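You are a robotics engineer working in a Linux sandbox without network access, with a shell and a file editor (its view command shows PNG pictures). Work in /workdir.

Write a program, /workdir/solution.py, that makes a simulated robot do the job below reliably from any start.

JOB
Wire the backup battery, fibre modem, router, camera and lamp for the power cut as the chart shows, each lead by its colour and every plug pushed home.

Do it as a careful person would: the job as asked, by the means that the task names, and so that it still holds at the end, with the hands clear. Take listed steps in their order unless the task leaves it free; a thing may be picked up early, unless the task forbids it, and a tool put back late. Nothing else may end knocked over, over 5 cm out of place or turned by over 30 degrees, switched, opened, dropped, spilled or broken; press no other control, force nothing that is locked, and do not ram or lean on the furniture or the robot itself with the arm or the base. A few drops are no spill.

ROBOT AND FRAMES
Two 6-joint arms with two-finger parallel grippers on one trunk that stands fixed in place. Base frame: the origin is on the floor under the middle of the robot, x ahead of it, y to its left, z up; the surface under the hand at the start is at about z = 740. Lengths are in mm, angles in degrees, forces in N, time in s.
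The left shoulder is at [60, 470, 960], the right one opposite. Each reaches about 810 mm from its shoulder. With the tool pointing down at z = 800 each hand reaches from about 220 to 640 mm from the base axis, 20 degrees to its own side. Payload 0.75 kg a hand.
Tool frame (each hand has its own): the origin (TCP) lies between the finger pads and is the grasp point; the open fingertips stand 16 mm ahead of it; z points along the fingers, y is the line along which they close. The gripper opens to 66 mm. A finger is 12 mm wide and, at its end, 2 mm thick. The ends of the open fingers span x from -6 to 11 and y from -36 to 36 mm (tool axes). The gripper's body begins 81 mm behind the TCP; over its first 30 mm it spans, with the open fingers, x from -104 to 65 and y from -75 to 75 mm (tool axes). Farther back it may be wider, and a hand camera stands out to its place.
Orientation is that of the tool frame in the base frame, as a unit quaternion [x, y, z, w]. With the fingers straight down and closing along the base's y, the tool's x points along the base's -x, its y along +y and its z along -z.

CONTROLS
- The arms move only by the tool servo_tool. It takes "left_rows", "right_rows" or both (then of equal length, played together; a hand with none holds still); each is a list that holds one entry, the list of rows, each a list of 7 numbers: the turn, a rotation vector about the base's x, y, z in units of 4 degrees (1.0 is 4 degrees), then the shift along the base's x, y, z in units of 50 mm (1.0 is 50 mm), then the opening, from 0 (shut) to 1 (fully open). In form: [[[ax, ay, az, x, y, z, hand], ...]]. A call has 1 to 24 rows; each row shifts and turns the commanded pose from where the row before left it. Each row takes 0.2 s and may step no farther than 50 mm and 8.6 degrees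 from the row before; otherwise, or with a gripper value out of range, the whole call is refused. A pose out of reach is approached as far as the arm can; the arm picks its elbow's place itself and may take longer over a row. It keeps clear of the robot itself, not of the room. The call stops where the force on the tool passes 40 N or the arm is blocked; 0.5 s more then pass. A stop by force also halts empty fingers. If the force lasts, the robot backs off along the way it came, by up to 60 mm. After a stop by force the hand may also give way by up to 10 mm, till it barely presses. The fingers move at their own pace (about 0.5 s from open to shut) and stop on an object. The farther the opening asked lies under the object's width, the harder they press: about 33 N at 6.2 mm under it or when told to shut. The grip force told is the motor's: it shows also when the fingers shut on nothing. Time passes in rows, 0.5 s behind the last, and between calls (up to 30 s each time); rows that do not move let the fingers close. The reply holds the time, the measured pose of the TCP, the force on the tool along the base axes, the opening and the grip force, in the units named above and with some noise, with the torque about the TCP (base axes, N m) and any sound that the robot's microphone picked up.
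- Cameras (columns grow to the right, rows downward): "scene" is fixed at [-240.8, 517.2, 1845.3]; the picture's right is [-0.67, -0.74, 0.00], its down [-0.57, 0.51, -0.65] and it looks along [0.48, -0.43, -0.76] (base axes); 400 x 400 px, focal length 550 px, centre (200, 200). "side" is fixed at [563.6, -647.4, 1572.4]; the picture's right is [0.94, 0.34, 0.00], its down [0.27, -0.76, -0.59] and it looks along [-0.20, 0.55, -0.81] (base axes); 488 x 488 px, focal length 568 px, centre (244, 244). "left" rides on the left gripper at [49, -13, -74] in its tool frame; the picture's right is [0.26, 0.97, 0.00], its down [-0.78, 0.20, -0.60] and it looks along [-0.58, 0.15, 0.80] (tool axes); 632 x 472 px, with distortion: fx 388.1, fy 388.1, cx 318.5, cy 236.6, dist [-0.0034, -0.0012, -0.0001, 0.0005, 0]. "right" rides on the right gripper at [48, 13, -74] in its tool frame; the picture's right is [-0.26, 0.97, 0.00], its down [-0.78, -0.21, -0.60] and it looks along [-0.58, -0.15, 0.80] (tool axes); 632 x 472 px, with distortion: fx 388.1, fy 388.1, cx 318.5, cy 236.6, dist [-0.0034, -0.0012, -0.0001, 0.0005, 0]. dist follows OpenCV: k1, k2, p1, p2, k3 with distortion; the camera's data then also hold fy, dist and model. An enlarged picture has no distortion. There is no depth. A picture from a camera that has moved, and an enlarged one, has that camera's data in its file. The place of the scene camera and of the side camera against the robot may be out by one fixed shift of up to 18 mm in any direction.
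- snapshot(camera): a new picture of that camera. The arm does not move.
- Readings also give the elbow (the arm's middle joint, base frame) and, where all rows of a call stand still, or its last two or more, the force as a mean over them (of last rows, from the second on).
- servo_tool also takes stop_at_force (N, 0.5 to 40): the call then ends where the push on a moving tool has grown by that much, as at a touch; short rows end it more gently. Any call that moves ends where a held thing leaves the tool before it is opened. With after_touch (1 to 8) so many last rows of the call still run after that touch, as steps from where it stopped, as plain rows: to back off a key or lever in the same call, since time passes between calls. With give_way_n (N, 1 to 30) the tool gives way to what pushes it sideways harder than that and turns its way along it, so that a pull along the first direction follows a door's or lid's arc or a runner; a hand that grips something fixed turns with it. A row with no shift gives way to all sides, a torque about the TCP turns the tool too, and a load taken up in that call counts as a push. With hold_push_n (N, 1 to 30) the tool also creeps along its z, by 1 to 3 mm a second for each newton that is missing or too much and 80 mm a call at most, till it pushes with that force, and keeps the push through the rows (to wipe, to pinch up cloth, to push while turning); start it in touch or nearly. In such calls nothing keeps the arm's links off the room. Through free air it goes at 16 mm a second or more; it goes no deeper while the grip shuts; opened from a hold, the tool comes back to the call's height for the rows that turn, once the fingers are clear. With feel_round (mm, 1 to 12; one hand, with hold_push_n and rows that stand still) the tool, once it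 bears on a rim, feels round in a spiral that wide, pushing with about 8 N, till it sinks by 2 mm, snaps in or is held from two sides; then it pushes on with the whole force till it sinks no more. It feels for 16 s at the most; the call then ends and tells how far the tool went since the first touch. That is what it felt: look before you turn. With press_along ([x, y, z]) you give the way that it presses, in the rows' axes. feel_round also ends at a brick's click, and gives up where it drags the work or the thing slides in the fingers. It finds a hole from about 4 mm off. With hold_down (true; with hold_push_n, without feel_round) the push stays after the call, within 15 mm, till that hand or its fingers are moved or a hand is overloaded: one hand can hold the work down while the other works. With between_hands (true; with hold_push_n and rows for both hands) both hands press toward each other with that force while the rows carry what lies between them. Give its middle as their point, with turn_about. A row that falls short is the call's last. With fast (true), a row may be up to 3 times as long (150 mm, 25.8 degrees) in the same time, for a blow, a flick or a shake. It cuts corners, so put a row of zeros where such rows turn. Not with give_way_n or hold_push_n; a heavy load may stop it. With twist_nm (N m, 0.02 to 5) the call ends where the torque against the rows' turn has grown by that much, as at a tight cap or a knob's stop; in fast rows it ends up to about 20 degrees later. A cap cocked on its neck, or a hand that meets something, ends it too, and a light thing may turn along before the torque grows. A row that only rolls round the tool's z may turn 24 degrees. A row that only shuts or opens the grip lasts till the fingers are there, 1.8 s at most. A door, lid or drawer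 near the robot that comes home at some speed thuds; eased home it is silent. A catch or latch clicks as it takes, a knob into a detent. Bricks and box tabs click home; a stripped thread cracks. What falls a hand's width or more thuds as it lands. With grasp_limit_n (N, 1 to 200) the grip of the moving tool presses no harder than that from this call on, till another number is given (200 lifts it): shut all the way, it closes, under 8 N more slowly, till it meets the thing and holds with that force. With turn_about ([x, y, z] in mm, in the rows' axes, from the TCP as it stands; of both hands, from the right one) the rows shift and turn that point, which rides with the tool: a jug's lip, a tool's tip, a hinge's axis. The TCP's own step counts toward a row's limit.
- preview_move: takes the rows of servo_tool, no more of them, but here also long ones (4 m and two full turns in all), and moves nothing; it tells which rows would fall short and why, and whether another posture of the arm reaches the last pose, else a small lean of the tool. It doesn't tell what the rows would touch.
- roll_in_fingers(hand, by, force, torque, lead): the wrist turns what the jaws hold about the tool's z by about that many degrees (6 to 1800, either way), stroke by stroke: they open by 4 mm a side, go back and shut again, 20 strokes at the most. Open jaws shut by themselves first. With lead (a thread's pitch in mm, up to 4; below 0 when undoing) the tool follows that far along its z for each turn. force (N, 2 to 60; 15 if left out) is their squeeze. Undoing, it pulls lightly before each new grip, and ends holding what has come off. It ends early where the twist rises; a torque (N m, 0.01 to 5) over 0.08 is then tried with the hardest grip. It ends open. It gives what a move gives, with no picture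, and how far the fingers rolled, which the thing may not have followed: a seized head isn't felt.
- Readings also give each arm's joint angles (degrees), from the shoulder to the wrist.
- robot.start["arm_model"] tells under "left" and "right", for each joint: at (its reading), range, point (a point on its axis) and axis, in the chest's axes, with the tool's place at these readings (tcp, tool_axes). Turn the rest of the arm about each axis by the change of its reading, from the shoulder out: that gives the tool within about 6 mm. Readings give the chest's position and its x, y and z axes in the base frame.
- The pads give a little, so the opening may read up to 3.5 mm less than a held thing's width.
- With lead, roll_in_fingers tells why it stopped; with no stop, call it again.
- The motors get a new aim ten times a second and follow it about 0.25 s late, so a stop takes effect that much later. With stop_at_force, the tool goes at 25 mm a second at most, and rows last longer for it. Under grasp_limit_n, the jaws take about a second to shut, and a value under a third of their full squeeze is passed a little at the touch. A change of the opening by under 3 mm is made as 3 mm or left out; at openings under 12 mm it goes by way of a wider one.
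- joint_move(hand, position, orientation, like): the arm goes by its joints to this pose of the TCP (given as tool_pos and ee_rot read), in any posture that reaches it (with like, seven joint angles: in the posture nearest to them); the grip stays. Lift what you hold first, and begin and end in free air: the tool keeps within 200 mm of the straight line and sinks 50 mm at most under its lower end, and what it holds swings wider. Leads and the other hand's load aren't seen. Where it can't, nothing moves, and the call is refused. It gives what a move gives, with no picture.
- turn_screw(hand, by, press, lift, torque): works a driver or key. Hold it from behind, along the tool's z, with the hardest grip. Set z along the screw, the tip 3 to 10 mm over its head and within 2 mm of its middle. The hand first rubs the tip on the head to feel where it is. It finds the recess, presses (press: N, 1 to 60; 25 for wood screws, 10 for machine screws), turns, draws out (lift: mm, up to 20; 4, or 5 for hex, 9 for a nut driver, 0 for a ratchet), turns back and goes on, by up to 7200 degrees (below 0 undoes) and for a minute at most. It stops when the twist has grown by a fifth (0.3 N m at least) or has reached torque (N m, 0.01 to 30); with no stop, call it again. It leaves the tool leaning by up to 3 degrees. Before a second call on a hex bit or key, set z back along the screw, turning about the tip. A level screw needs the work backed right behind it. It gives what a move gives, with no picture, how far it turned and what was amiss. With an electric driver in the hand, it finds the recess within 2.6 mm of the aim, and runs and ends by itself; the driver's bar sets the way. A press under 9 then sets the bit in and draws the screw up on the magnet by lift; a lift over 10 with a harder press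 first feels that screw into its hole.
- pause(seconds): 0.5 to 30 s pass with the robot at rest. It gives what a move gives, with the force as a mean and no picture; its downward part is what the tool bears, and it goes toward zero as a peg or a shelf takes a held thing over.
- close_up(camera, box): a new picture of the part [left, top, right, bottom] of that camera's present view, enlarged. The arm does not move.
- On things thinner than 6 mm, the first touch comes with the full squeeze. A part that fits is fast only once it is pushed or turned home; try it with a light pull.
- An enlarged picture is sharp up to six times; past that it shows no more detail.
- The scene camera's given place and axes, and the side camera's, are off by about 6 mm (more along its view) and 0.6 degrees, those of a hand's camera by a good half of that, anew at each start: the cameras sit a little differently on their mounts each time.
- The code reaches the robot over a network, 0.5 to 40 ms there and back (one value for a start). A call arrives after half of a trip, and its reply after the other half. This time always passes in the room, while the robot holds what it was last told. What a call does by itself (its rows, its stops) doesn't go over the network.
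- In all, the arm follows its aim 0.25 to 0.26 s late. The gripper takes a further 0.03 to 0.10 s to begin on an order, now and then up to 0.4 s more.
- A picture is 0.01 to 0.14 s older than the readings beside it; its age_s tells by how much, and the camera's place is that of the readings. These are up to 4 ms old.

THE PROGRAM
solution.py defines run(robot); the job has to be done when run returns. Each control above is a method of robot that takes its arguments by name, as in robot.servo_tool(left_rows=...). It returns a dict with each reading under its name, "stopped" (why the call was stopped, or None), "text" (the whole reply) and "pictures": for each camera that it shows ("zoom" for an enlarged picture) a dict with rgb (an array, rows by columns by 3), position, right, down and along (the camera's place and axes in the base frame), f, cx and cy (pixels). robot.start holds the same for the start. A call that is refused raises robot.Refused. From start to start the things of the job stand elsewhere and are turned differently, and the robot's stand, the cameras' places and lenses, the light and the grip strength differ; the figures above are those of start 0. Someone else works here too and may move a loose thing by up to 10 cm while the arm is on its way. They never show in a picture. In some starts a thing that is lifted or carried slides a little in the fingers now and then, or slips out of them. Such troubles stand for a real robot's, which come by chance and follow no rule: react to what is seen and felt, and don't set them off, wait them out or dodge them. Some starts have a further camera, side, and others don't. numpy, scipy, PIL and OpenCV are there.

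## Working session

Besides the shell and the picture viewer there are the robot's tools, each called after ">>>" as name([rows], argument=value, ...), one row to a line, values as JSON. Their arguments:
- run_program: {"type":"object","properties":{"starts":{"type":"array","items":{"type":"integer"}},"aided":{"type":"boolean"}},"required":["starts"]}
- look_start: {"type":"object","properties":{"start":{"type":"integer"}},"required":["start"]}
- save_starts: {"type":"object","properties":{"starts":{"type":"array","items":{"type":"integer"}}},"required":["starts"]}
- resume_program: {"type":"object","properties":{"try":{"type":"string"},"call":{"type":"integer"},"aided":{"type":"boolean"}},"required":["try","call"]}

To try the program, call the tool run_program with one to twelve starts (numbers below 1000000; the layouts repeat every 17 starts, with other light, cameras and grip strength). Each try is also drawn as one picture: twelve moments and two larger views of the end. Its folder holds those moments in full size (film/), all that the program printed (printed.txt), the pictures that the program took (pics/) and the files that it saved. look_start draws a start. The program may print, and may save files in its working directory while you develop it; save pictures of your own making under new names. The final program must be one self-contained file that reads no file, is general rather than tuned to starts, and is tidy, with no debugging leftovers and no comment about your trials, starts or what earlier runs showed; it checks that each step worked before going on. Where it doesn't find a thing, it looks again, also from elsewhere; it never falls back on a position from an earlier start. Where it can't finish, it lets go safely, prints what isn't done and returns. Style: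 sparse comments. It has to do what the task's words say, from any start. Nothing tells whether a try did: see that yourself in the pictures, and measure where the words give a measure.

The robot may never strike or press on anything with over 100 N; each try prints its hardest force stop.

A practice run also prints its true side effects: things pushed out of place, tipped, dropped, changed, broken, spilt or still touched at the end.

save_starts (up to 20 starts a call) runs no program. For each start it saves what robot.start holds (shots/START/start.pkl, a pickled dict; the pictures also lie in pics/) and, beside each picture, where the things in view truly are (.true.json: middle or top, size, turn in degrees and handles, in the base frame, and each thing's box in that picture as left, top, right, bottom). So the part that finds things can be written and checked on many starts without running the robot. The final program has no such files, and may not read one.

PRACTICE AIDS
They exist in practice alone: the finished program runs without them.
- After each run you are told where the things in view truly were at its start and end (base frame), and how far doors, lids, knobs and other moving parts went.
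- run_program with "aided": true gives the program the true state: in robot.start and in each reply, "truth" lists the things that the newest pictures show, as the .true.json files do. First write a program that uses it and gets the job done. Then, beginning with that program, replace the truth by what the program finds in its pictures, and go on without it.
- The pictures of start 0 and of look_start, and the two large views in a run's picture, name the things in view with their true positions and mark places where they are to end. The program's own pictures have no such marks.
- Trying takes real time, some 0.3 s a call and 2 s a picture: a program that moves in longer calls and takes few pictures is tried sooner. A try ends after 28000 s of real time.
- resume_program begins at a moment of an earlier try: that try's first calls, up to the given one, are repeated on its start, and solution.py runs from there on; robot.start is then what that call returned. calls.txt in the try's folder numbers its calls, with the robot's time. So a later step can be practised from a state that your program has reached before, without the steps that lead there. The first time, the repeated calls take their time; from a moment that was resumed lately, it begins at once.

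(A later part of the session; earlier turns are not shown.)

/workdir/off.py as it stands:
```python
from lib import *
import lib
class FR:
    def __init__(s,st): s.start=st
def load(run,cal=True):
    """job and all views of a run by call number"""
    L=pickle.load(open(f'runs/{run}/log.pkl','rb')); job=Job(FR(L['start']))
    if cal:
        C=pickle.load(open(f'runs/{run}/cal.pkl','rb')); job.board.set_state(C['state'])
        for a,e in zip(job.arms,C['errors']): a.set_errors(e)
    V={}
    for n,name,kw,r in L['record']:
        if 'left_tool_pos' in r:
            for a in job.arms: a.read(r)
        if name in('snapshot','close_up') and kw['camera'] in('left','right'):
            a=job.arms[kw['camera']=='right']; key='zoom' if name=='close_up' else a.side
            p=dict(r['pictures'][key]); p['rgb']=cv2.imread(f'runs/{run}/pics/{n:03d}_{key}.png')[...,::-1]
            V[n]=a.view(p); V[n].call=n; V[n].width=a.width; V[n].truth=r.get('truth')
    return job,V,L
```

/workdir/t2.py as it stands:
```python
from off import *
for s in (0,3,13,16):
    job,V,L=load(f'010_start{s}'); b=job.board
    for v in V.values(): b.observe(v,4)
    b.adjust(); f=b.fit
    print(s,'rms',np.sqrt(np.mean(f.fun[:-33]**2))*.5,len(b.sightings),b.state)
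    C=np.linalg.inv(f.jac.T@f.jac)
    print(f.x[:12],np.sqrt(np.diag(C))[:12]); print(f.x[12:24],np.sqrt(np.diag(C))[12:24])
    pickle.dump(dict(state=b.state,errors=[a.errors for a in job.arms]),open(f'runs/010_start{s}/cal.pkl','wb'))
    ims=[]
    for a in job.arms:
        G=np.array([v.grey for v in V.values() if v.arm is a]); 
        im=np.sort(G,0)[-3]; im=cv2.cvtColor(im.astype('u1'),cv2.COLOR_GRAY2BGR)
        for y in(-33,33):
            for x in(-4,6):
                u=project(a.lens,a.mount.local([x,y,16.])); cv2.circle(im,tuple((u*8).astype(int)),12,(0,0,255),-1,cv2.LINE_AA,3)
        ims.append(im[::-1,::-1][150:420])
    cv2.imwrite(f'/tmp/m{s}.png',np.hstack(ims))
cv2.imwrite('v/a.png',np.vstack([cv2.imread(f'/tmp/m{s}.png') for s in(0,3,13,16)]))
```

View /workdir/v/a.png

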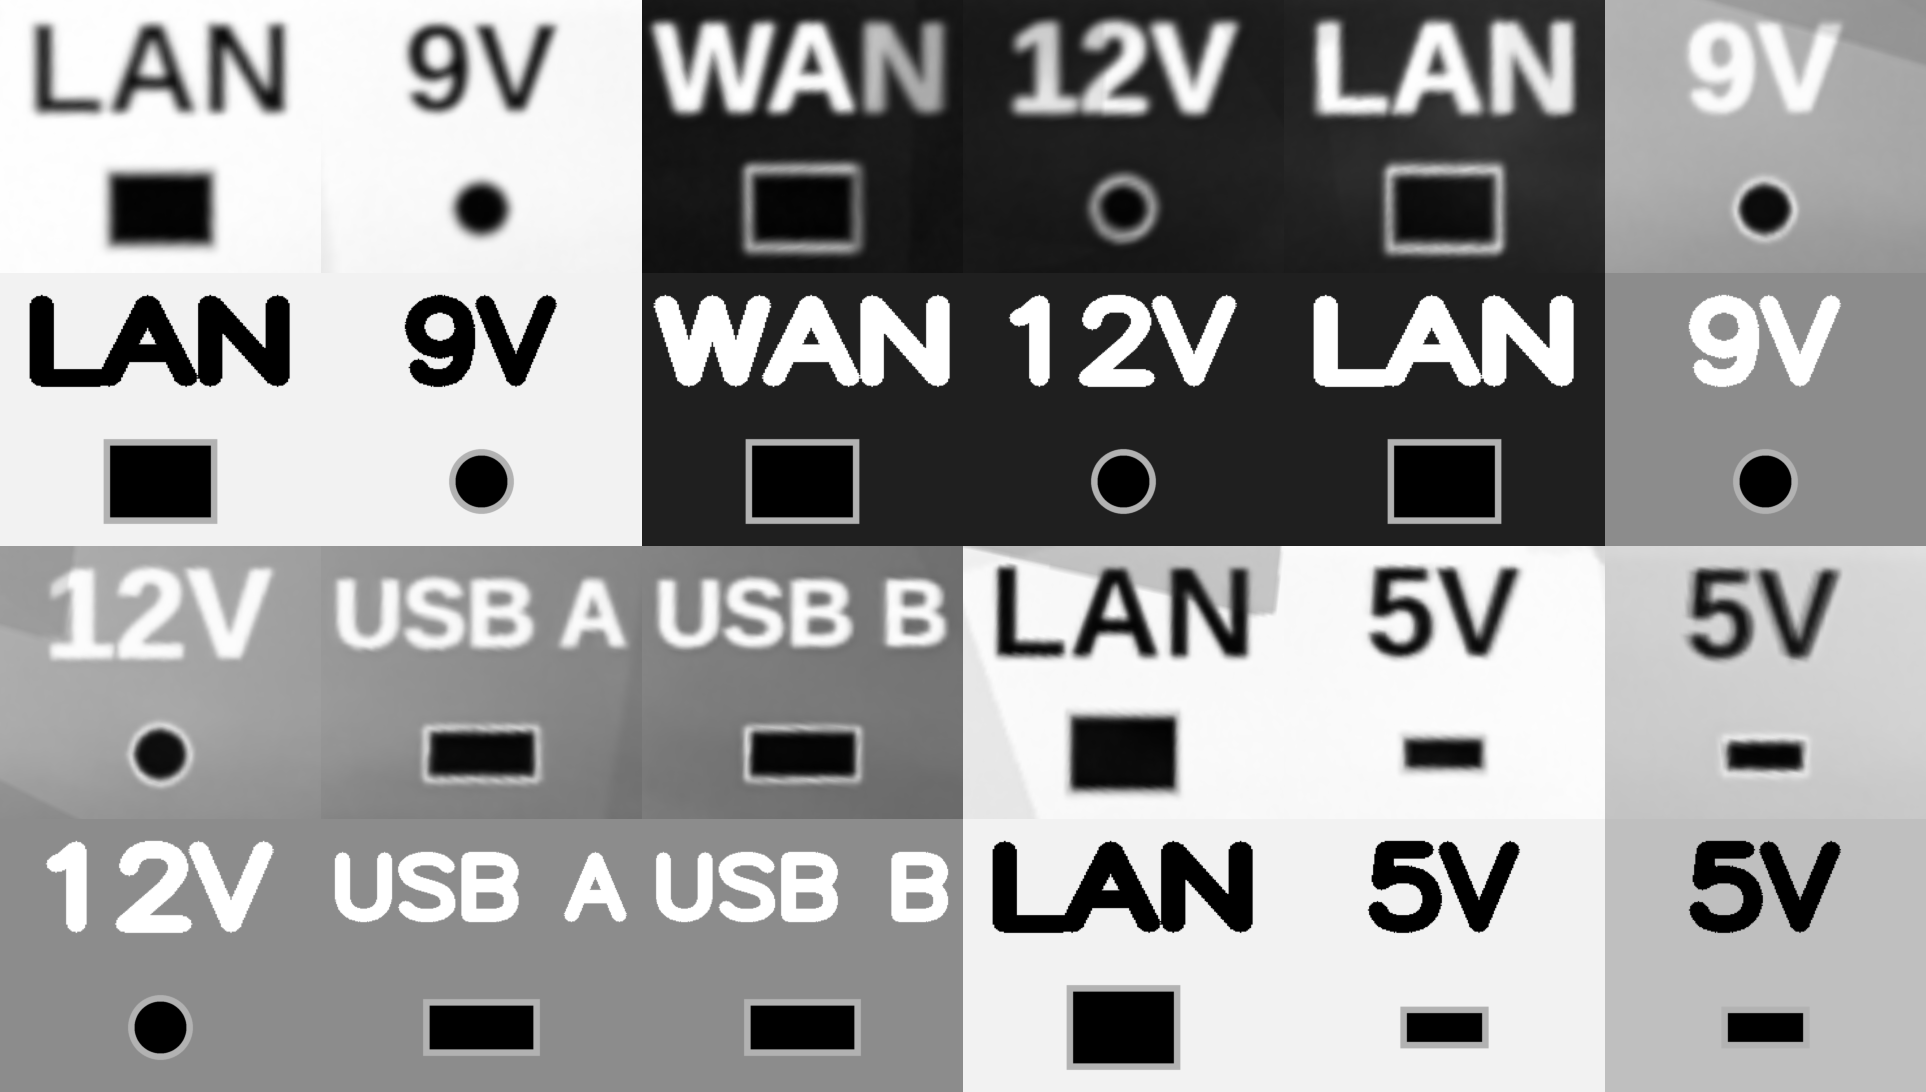

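```bash
cd /workdir && ls runs/010_start0/pics runs/010_start3/pics | head -40 | tr '\n' ' '; ls runs/010_start0; head -8 runs/010_start3/calls.txt | cut -c1-200; du -sh runs/010_start3; df -h . | tail -1
```

```text
runs/010_start0/pics: 000_left.json 000_left.png 000_right.json 000_right.png 000_scene.json 000_scene.png 000_side.json 000_side.png 004_left.json 004_left.png 007_left.json 007_left.png 010_left.json 010_left.png 012_left.json 012_left.png 015_left.json 015_left.png 017_left.json 017_left.png 020_left.json 020_left.png 022_left.json 022_left.png 025_left.json 025_left.png 027_left.json 027_left.png 030_left.json 030_left.png 032_left.json 032_left.png 035_left.json 035_left.png 037_left.json 037_left.png 040_left.json 040_left.png 044_left.json cal.pkl
calls.txt
film
film.png
log.pkl
pics
printed.txt
solution.py
1 3.2 s servo_tool
2 5.7 s servo_tool
3 5.7 s snapshot
4 13.1 s servo_tool
5 13.1 s snapshot
6 16.1 s servo_tool
7 16.1 s snapshot
8 19.3 s servo_tool
48M	runs/010_start3
/dev/vda        252G  2.0G   80G   3% /
```

```bash
cd /workdir && sed -i 's/{n:03d}_{key}/{n+1:03d}_{key}/' off.py && python3 t2.py
```

```text
[ WARN:0@0.384] global loadsave.cpp:275 findDecoder imread_('runs/010_start0/pics/006_left.png'): can't open/read file: check file path/integrity
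Traceback (most recent call last):
  File "/workdir/t2.py", line 3, in <module>
    job,V,L=load(f'010_start{s}'); b=job.board
            ~~~~^^^^^^^^^^^^^^^^^
  File "/workdir/off.py", line 17, in load
    p=dict(r['pictures'][key]); p['rgb']=cv2.imread(f'runs/{run}/pics/{n+1:03d}_{key}.png')[...,::-1]
                                         ~~~~~~~~~~~~~~~~~~~~~~~~~~~~~~~~~~~~~~~~~~~~~~~~~~^^^^^^^^^^
TypeError: 'NoneType' object is not subscriptable
```

View /workdir/v/a.png

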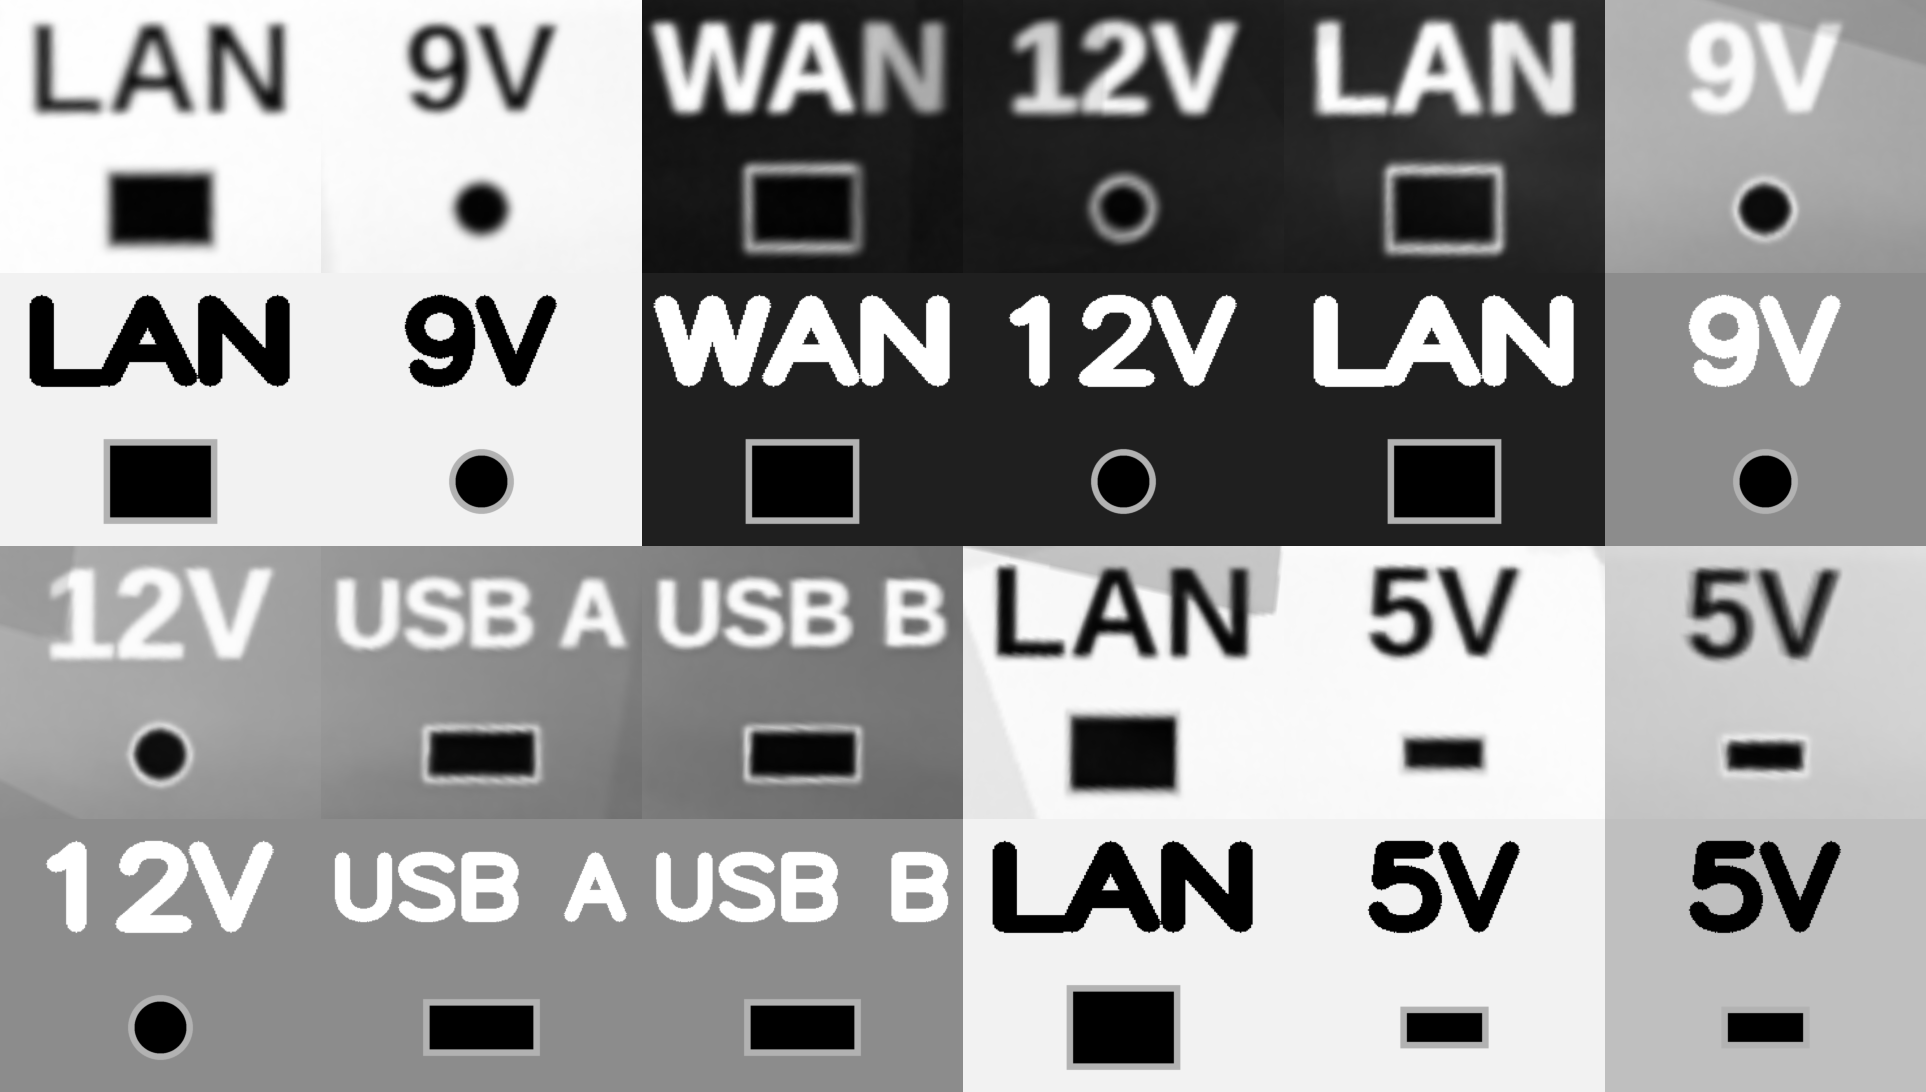

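```bash
cd /workdir && ls && ls src exp runs && cat build.py && cat src/a_base.py && cat src/b_arm.py
```

```text
an1.py
an2.py
an3.py
ba.py
ba2.py
board1.pkl
board1.py
board2.py
build.py
cal1.py
cal_s0.pkl
dbg.py
exp
fv.py
gauge.pkl
gv.py
kin.py
lib.py
m.py
mkcal.py
montage.py
montage2.py
off.py
ov.py
pics
pv.py
runs
shots
sight.pkl
solution.py
src
start0
t1.py
t2.py
t3.py
t4.py
tr.py
v
exp:
arm.py
base.py
cal0.py
e2.py
e3.py
e4.py
e5.py
e6.py
e7.py
r1.py

runs:
002_start0
003_start0
004_start0
005_start0
006_start0
007_start0
008_start0
009_start0
009_start13
009_start16
009_start3
010_start0
010_start13
010_start16
010_start3

src:
a_base.py
b_arm.py
c_board.py
d_space.py
g_job.py
#!/usr/bin/env python3
# build.py final | dev [extra files]
import sys,glob,re
mode=sys.argv[1]
text=''.join(open(f).read() for f in sorted(glob.glob('/workdir/src/*.py')))
if mode=='final':
    text=''.join(l for l in text.splitlines(True) if not l.rstrip().endswith('#D'))
else:
    text+='\n\n'+open('/workdir/dbg.py').read()
    for f in sys.argv[2:]: text+='\n\n'+open(f).read()
open('/workdir/lib.py' if mode=='lib' else '/workdir/solution.py','w').write(text)
"""Wires the backup battery, fibre modem, router, camera and lamp as the chart shows.

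Lengths are in mm. Board frame: the origin is on the table under the middle of the
devices' front faces, x leads into the sockets, y runs left along the board, z is up.
"""
import itertools
from collections import namedtuple

import cv2
import numpy as np
from scipy.optimize import least_squares, minimize
from scipy.spatial.transform import Rotation

UP = np.array([0., 0., 1.])
NOMINAL_TABLE = 740.
SOCKET_HEIGHT = 40.

# y of the middle, width, depth, height, and the grey of the case and of its lettering
Device = namedtuple('Device', 'y width depth height shade ink')
DEVICES = {
    'FIBRE': Device(318, 100, 80, 68, .95, 0),
    'ROUTER': Device(158, 155, 100, 68, .12, 1),
    'BACKUP': Device(-42, 195, 105, 91, .55, 1),
    'CAMERA': Device(-217.3, 94, 75, 68, .95, 0),
    'LAMP': Device(-335.5, 70, 70, 68, .75, 0),
}
Socket = namedtuple('Socket', 'device label y kind colour')
SOCKETS = [
    Socket('FIBRE', 'LAN', 23, 'network', 'yellow'),
    Socket('FIBRE', '9V', -23, 'barrel', 'red'),
    Socket('ROUTER', 'WAN', 46, 'network', 'yellow'),
    Socket('ROUTER', '12V', 0, 'barrel', 'black'),
    Socket('ROUTER', 'LAN', -46, 'network', 'blue'),
    Socket('BACKUP', '9V', 69, 'barrel', 'red'),
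    Socket('BACKUP', '12V', 23, 'barrel', 'black'),
    Socket('BACKUP', 'USB A', -23, 'usb-a', 'white'),
    Socket('BACKUP', 'USB B', -69, 'usb-a', 'green'),
    Socket('CAMERA', 'LAN', 23, 'network', 'blue'),
    Socket('CAMERA', '5V', -23, 'usb-c', 'white'),
    Socket('LAMP', '5V', 0, 'usb-c', 'green'),
]
# body and metal tip as length, width, height; the socket's mouth as width, height
Kind = namedtuple('Kind', 'body tip mouth round')
KINDS = {
    'network': Kind((23, 14, 12), (14, 11.7, 8), (12.7, 9), False),
    'barrel': Kind((24, 12, 12), (10, 5.5, 5.5), (6.5, 6.5), True),
    'usb-a': Kind((23, 17, 10), (10, 12, 4.5), (13, 5.5), False),
    'usb-c': Kind((21, 13, 9), (7, 8.3, 2.6), (9.3, 3.6), False),
}
LEAD_LENGTHS = {'yellow': 326, 'red': 457, 'black': 367, 'blue': 496, 'white': 361, 'green': 413}


class Trouble(Exception):
    """A step did not work."""


def turn(vector):
    return Rotation.from_rotvec(vector).as_matrix()


def turn_between(start, end):
    return Rotation.from_matrix(end @ start.T).as_rotvec()


def turn_about(axis, angle):
    x, y, z = axis
    cross = np.array([[0, -z, y], [z, 0, -x], [-y, x, 0]])
    return np.eye(3) + np.sin(angle) * cross + (1 - np.cos(angle)) * cross @ cross


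def angle_about(axis, a, b):
    return np.arctan2(np.linalg.det([axis, a, b]), a @ b - (axis @ a) * (axis @ b))


def heading(yaw, pitch=0., roll=0.):
    """Axes whose x points toward yaw, raised by pitch, and rolled about the level line (degrees)."""
    yaw, pitch, roll = np.radians([yaw, pitch, roll])
    return turn_about(UP, yaw) @ turn_about((1, 0, 0), roll) @ turn_about((0, 1, 0), -pitch)


def hand_axes(yaw, pitch, roll=0.):
    """Fingers down, then raised toward yaw by pitch; the camera looks toward yaw."""
    return heading(yaw, pitch, roll) * [-1, 1, -1]


def unit(vector):
    return np.asarray(vector) / np.linalg.norm(vector)


class Pose:
    def __init__(self, p, R):
        self.p, self.R = np.asarray(p, float), R

    def __matmul__(self, other):
        return Pose(self(other.p), self.R @ other.R)

    def __call__(self, points):
        return np.asarray(points) @ self.R.T + self.p

    def local(self, points):
        return (np.asarray(points) - self.p) @ self.R

    def inverse(self):
        return Pose(-self.p @ self.R, self.R.T)

    def shifted(self, step):
        return Pose(self.p + step, self.R)

    def varied(self, change):
        """Shifted along and turned about its own axes (mm, degrees)."""
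        return self @ Pose(change[:3], turn(np.radians(change[3:])))

    def toward(self, other, share):
        return Pose(self.p + share * (other.p - self.p), turn(share * turn_between(self.R, other.R)) @ self.R)

    @property
    def yaw(self):
        return np.degrees(np.arctan2(self.R[1, 0], self.R[0, 0]))


JOINTS = [0, 1, 3, 4, 5, 6]
FRICTION = np.radians([.25, .55, .4, .15, .08, .3])
STIFFNESS = np.array([64., 280, 260, 45, 120, 10])
FULL_OPENING = 66.


class Arm:
    """One arm, commanded in joint space so that offsets, sag and friction can be made up for."""

    def __init__(self, robot, side):
        self.robot, self.side = robot, side
        self.sign = 1 if side == 'left' else -1
        start = robot.start
        model, chest = start['arm_model'][side], np.array(start['chest position'])
        self.zero = np.radians(model['at'])[JOINTS]
        self.limits = np.radians(model['range'])[JOINTS]
        self.points = np.array(model['point'])[JOINTS] + chest
        self.axes = np.array([unit(model['axis'][j]) for j in JOINTS])
        self.tool_zero = Pose(model['tcp'] + chest, Rotation.from_matrix(np.array(model['tool_axes']).T).as_matrix())
        self.read(start)
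        self.set_errors(np.zeros(12))
        view = self.view(start['pictures'][side])
        self.lens, self.finger_mask = view.lens, np.zeros(view.grey.shape, bool)
        self.command, self.sag, self.opening = self.q.copy(), np.zeros(6), min(self.width, FULL_OPENING)

    def set_errors(self, errors):
        """Six joint offsets (degrees), then the camera's shift and turn on its mount."""
        self.errors, self.offset = errors, np.radians(errors[:6])

    @property
    def mount(self):
        return self.rated_mount.varied(self.errors[6:])

    def chain(self, q):
        """The tool's pose and Jacobian."""
        R, t, axes, points = np.eye(3), np.zeros(3), [], []
        for axis, point, angle in zip(self.axes, self.points, q - self.zero):
            axes.append(R @ axis)
            points.append(R @ point + t)
            R = R @ turn_about(axis, angle)
            t = points[-1] - R @ point
        tool = Pose(t, R) @ self.tool_zero
        return tool, np.vstack([np.cross(axes, tool.p - points).T, np.transpose(axes)])

    def solve(self, pose):
        """Joint readings that put the tool at a pose, with the wrist bent the usual way; None if out of reach."""
        a, (shoulder, elbow, wrist) = self.axes, self.points[[1, 2, 4]]
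        reach = pose(self.tool_zero.local(wrist)) - shoulder
        upper, fore, fingers = shoulder - elbow, wrist - elbow, self.tool_zero.R[:, 2]
        cosine = (upper @ upper + fore @ fore - reach @ reach) / (2 * np.linalg.norm(upper) * np.linalg.norm(fore))
        if abs(cosine) > .995:
            return None
        bend, along = angle_about(a[2], upper, fore), a[3] * np.sign(a[3] @ fore)
        t0 = angle_about(a[0], wrist - shoulder, reach)
        t2 = np.sign(bend) * np.arccos(cosine) - bend
        t1 = angle_about(a[1], turn_about(a[2], t2) @ fore - upper, turn_about(a[0], -t0) @ reach)
        rest = (turn_about(a[0], t0) @ turn_about(a[1], t1) @ turn_about(a[2], t2)).T @ pose.R @ self.tool_zero.R.T
        tilt = angle_about(a[4], along, fingers)
        t4 = np.sign(tilt) * np.arccos(np.clip(along @ rest @ fingers, -1, 1)) - tilt
        t3 = angle_about(a[3], turn_about(a[4], t4) @ fingers, rest @ fingers)
        t5 = angle_about(a[5], a[4], (turn_about(a[3], t3) @ turn_about(a[4], t4)).T @ rest @ a[4])
        return (self.zero + [t0, t1, t2, t3, t4, t5] - self.offset + np.pi) % (2 * np.pi) - np.pi

    def slack(self, pose):
        """How many degrees a pose keeps from the joints' limits and from a straight elbow or wrist."""
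        q = self.solve(pose)
        if q is None:
            return -90.
        room = np.degrees(np.minimum(q - self.limits[:, 0], self.limits[:, 1] - q))
        q = np.degrees(q)
        return min(room.min() - 2, 146 - q[2], q[2] - 20, q[4] - 6, 150 - abs(q[3]))

    def read(self, reply):
        q = np.radians(reply[self.side + '_joint angles'])[JOINTS]
        tool, jacobian = self.chain(q)
        told = Rotation.from_quat(reply[self.side + '_ee_rot']).as_matrix()
        weight = np.repeat([1 / .08, 1 / .0007], 3)
        miss = np.r_[reply[self.side + '_tool_pos'] - tool.p, turn_between(tool.R, told)] * weight
        self.q = q + np.linalg.lstsq(np.vstack([jacobian * weight[:, None], np.eye(6) / .001]), np.r_[miss, np.zeros(6)])[0]
        self.force = np.array(reply.get(self.side + '_mean force', reply[self.side + '_wrist_force']))
        self.width = reply[self.side + '_gripper_width']

    def tool(self, q=None):
        return self.chain((self.q if q is None else q) + self.offset)[0]

    def joints_for(self, pose):
        q = self.solve(pose)
        if q is None:
            raise Trouble('a pose is out of reach')
        tool, jacobian = self.chain(q + self.offset)
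        return q + np.linalg.lstsq(jacobian, np.r_[pose.p - tool.p, turn_between(tool.R, pose.R)], rcond=1e-5)[0]

    def between(self, start, end, step):
        """Joint angles after start up to end, in steps that fit a row."""
        a, b = self.chain(start)[0], self.chain(end)[0]
        count = int(1 + max(np.linalg.norm(b.p - a.p) / step, np.degrees(np.abs(end - start).sum()) / 16,
                            np.degrees(np.linalg.norm(turn_between(a.R, b.R))) / 6.5))
        return [start + (end - start) * k / count for k in range(1, count + 1)]

    def route(self, poses, step=35., q=None):
        """A joint path along straight lines through the poses; awkward stretches are bridged by the joints."""
        path = [self.q if q is None else q]
        start = self.tool(path[0])
        for pose in poses:
            count = int(1 + max(np.linalg.norm(pose.p - start.p) / step, np.linalg.norm(turn_between(start.R, pose.R)) / .11))
            on_the_way = [start.toward(pose, k / count) for k in range(1, count)]
            for stop in [stop for stop in on_the_way if self.slack(stop) > 0] + [pose]:
                path += self.between(path[-1], self.joints_for(stop), step * 1.2)
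            start = pose
        return path

    def send(self, commands, **options):
        """Plays joint commands as rows. Returns the reply; raises Trouble if the arm was held up."""
        commands = [q for a, b in zip([self.command] + commands, commands) for q in self.between(a, b, 45)]
        for first in range(0, len(commands), 24):
            batch = commands[first:first + 24]
            poses = [self.chain(q)[0] for q in [self.command] + batch]
            rows = np.array([[*np.degrees(turn_between(a.R, b.R)) / 4, *(b.p - a.p) / 50, self.opening / FULL_OPENING]
                             for a, b in zip(poses, poses[1:])])
            reply = self.robot.servo_tool(**{self.side + '_rows': [rows.round(9).tolist()]}, **options)
            self.read(reply)
            self.command = batch[-1]
            note(self, reply)  #D
            if reply['stopped'] or 'out of reach' in reply['text']:
                self.command, self.sag = self.q.copy(), np.zeros(6)
                raise Trouble(f'the {self.side} arm was held up: {reply["stopped"] or "out of reach"}')
        return reply

    def move(self, *poses, step=35.):
        self.follow(self.route(poses, step))

    def follow(self, path):
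        """Leads each joint by its friction the way it turns, and learns how far it sags."""
        lead, commands = self.command - self.q - self.sag, []
        for before, q in zip(path, path[1:]):
            way = np.sign(q - before) * (np.abs(q - before) > FRICTION * .05)
            lead = np.where(way, way * FRICTION, lead)
            commands.append(q + self.sag + lead)
        if len(commands) == 1:
            commands.insert(0, (self.command + commands[0]) / 2)
        self.send(commands + commands[-1:])
        moved = (self.q - path[0]) * np.sign(lead) > np.radians([.05, .05, .05, .15, .15, .2])
        self.sag = np.where(moved | (np.abs(self.q - path[0]) > .02), self.command - self.q - lead, self.sag)

    def settle(self, pose, tolerance, point=(0, 0, 0), weights=(1, 1, 1), tries=6):
        """Nudges until a point on the tool is in its place. Returns what is left of the error."""
        for attempt in range(tries + 1):
            tool = self.tool()
            error = np.linalg.norm((tool(point) - pose(point)) * weights)
            if attempt == tries or (error < tolerance and np.linalg.norm(turn_between(tool.R, pose.R)) < .015):
                return error
            self.move(pose)

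    def grip(self, opening):
        self.opening = min(opening, FULL_OPENING)
        self.send([self.command] * 3)

    def view(self, picture):
        view = View(self, picture)
        self.rated_mount = view.rated_mount
        return view

    def look(self):
        return self.view(self.robot.snapshot(camera=self.side)['pictures'][self.side])

    def zoom(self, points):
        """An enlarged picture that holds the points."""
        size = np.array(self.finger_mask.shape[::-1])
        pixels = project(self.lens, (self.tool() @ self.mount).local(points))
        share = np.clip((np.ptp(pixels, axis=0) / size).max(), 1 / 6, 1)
        corner = np.clip((pixels.min(0) + pixels.max(0) - share * size) / 2, 0, (1 - share) * size)
        box = np.r_[corner, corner + share * size].round(1).tolist()
        return self.view(self.robot.close_up(camera=self.side, box=box)['pictures']['zoom'])

    def aim(self, target, distance, axes, row=0.):
        """The tool pose from which the camera sees the target; row is its angle above the picture's middle."""
        ray = self.mount.R @ unit([0, np.tan(np.radians(row)), 1])
        return Pose(target - axes @ (self.mount.p + ray * distance), axes)


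Lens = namedtuple('Lens', 'focal centre dist')


def project(lens, points):
    k1, k2, p1, p2, k3 = lens.dist
    depth = np.maximum(points[..., 2], 1)
    x, y = points[..., 0] / depth, points[..., 1] / depth
    r2 = np.minimum(x * x + y * y, 3)
    gain = 1 + r2 * (k1 + r2 * (k2 + r2 * k3))
    bent = np.stack([x * gain + 2 * p1 * x * y + p2 * (r2 + 2 * x * x), y * gain + 2 * p2 * x * y + p1 * (r2 + 2 * y * y)], -1)
    return bent * lens.focal + lens.centre


class View:
    """A hand camera's picture with the joint readings that it was taken at."""

    def __init__(self, arm, picture):
        self.arm, self.q, self.rgb = arm, arm.q.copy(), np.ascontiguousarray(picture['rgb'])
        self.lens = Lens(np.array([picture['f'], picture.get('fy', picture['f'])]),
                         np.array([picture['cx'], picture['cy']]) - .5, np.array(picture.get('dist', np.zeros(5))))
        self.grey = cv2.cvtColor(self.rgb, cv2.COLOR_RGB2GRAY).astype(np.float32)
        axes = Rotation.from_matrix(np.transpose([picture[name] for name in ('right', 'down', 'along')])).as_matrix()
        self.rated_mount = arm.chain(self.q)[0].inverse() @ Pose(picture['position'], axes)
        self.call = getattr(arm.robot, 'calls', 0)  #D
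        self.update()

    def update(self):
        self.tool = self.arm.tool(self.q)
        self.camera = self.tool @ self.rated_mount.varied(self.arm.errors[6:])

    def pixels(self, points):
        return project(self.lens, self.camera.local(points))

    def sample(self, image, points, outside=0):
        where = self.pixels(points).astype(np.float32)
        return cv2.remap(image, where, None, cv2.INTER_LINEAR, borderValue=outside)

    def scale(self, point, direction):
        """Pixels per mm along a direction."""
        return np.linalg.norm(self.pixels(point + direction) - self.pixels(point))
```

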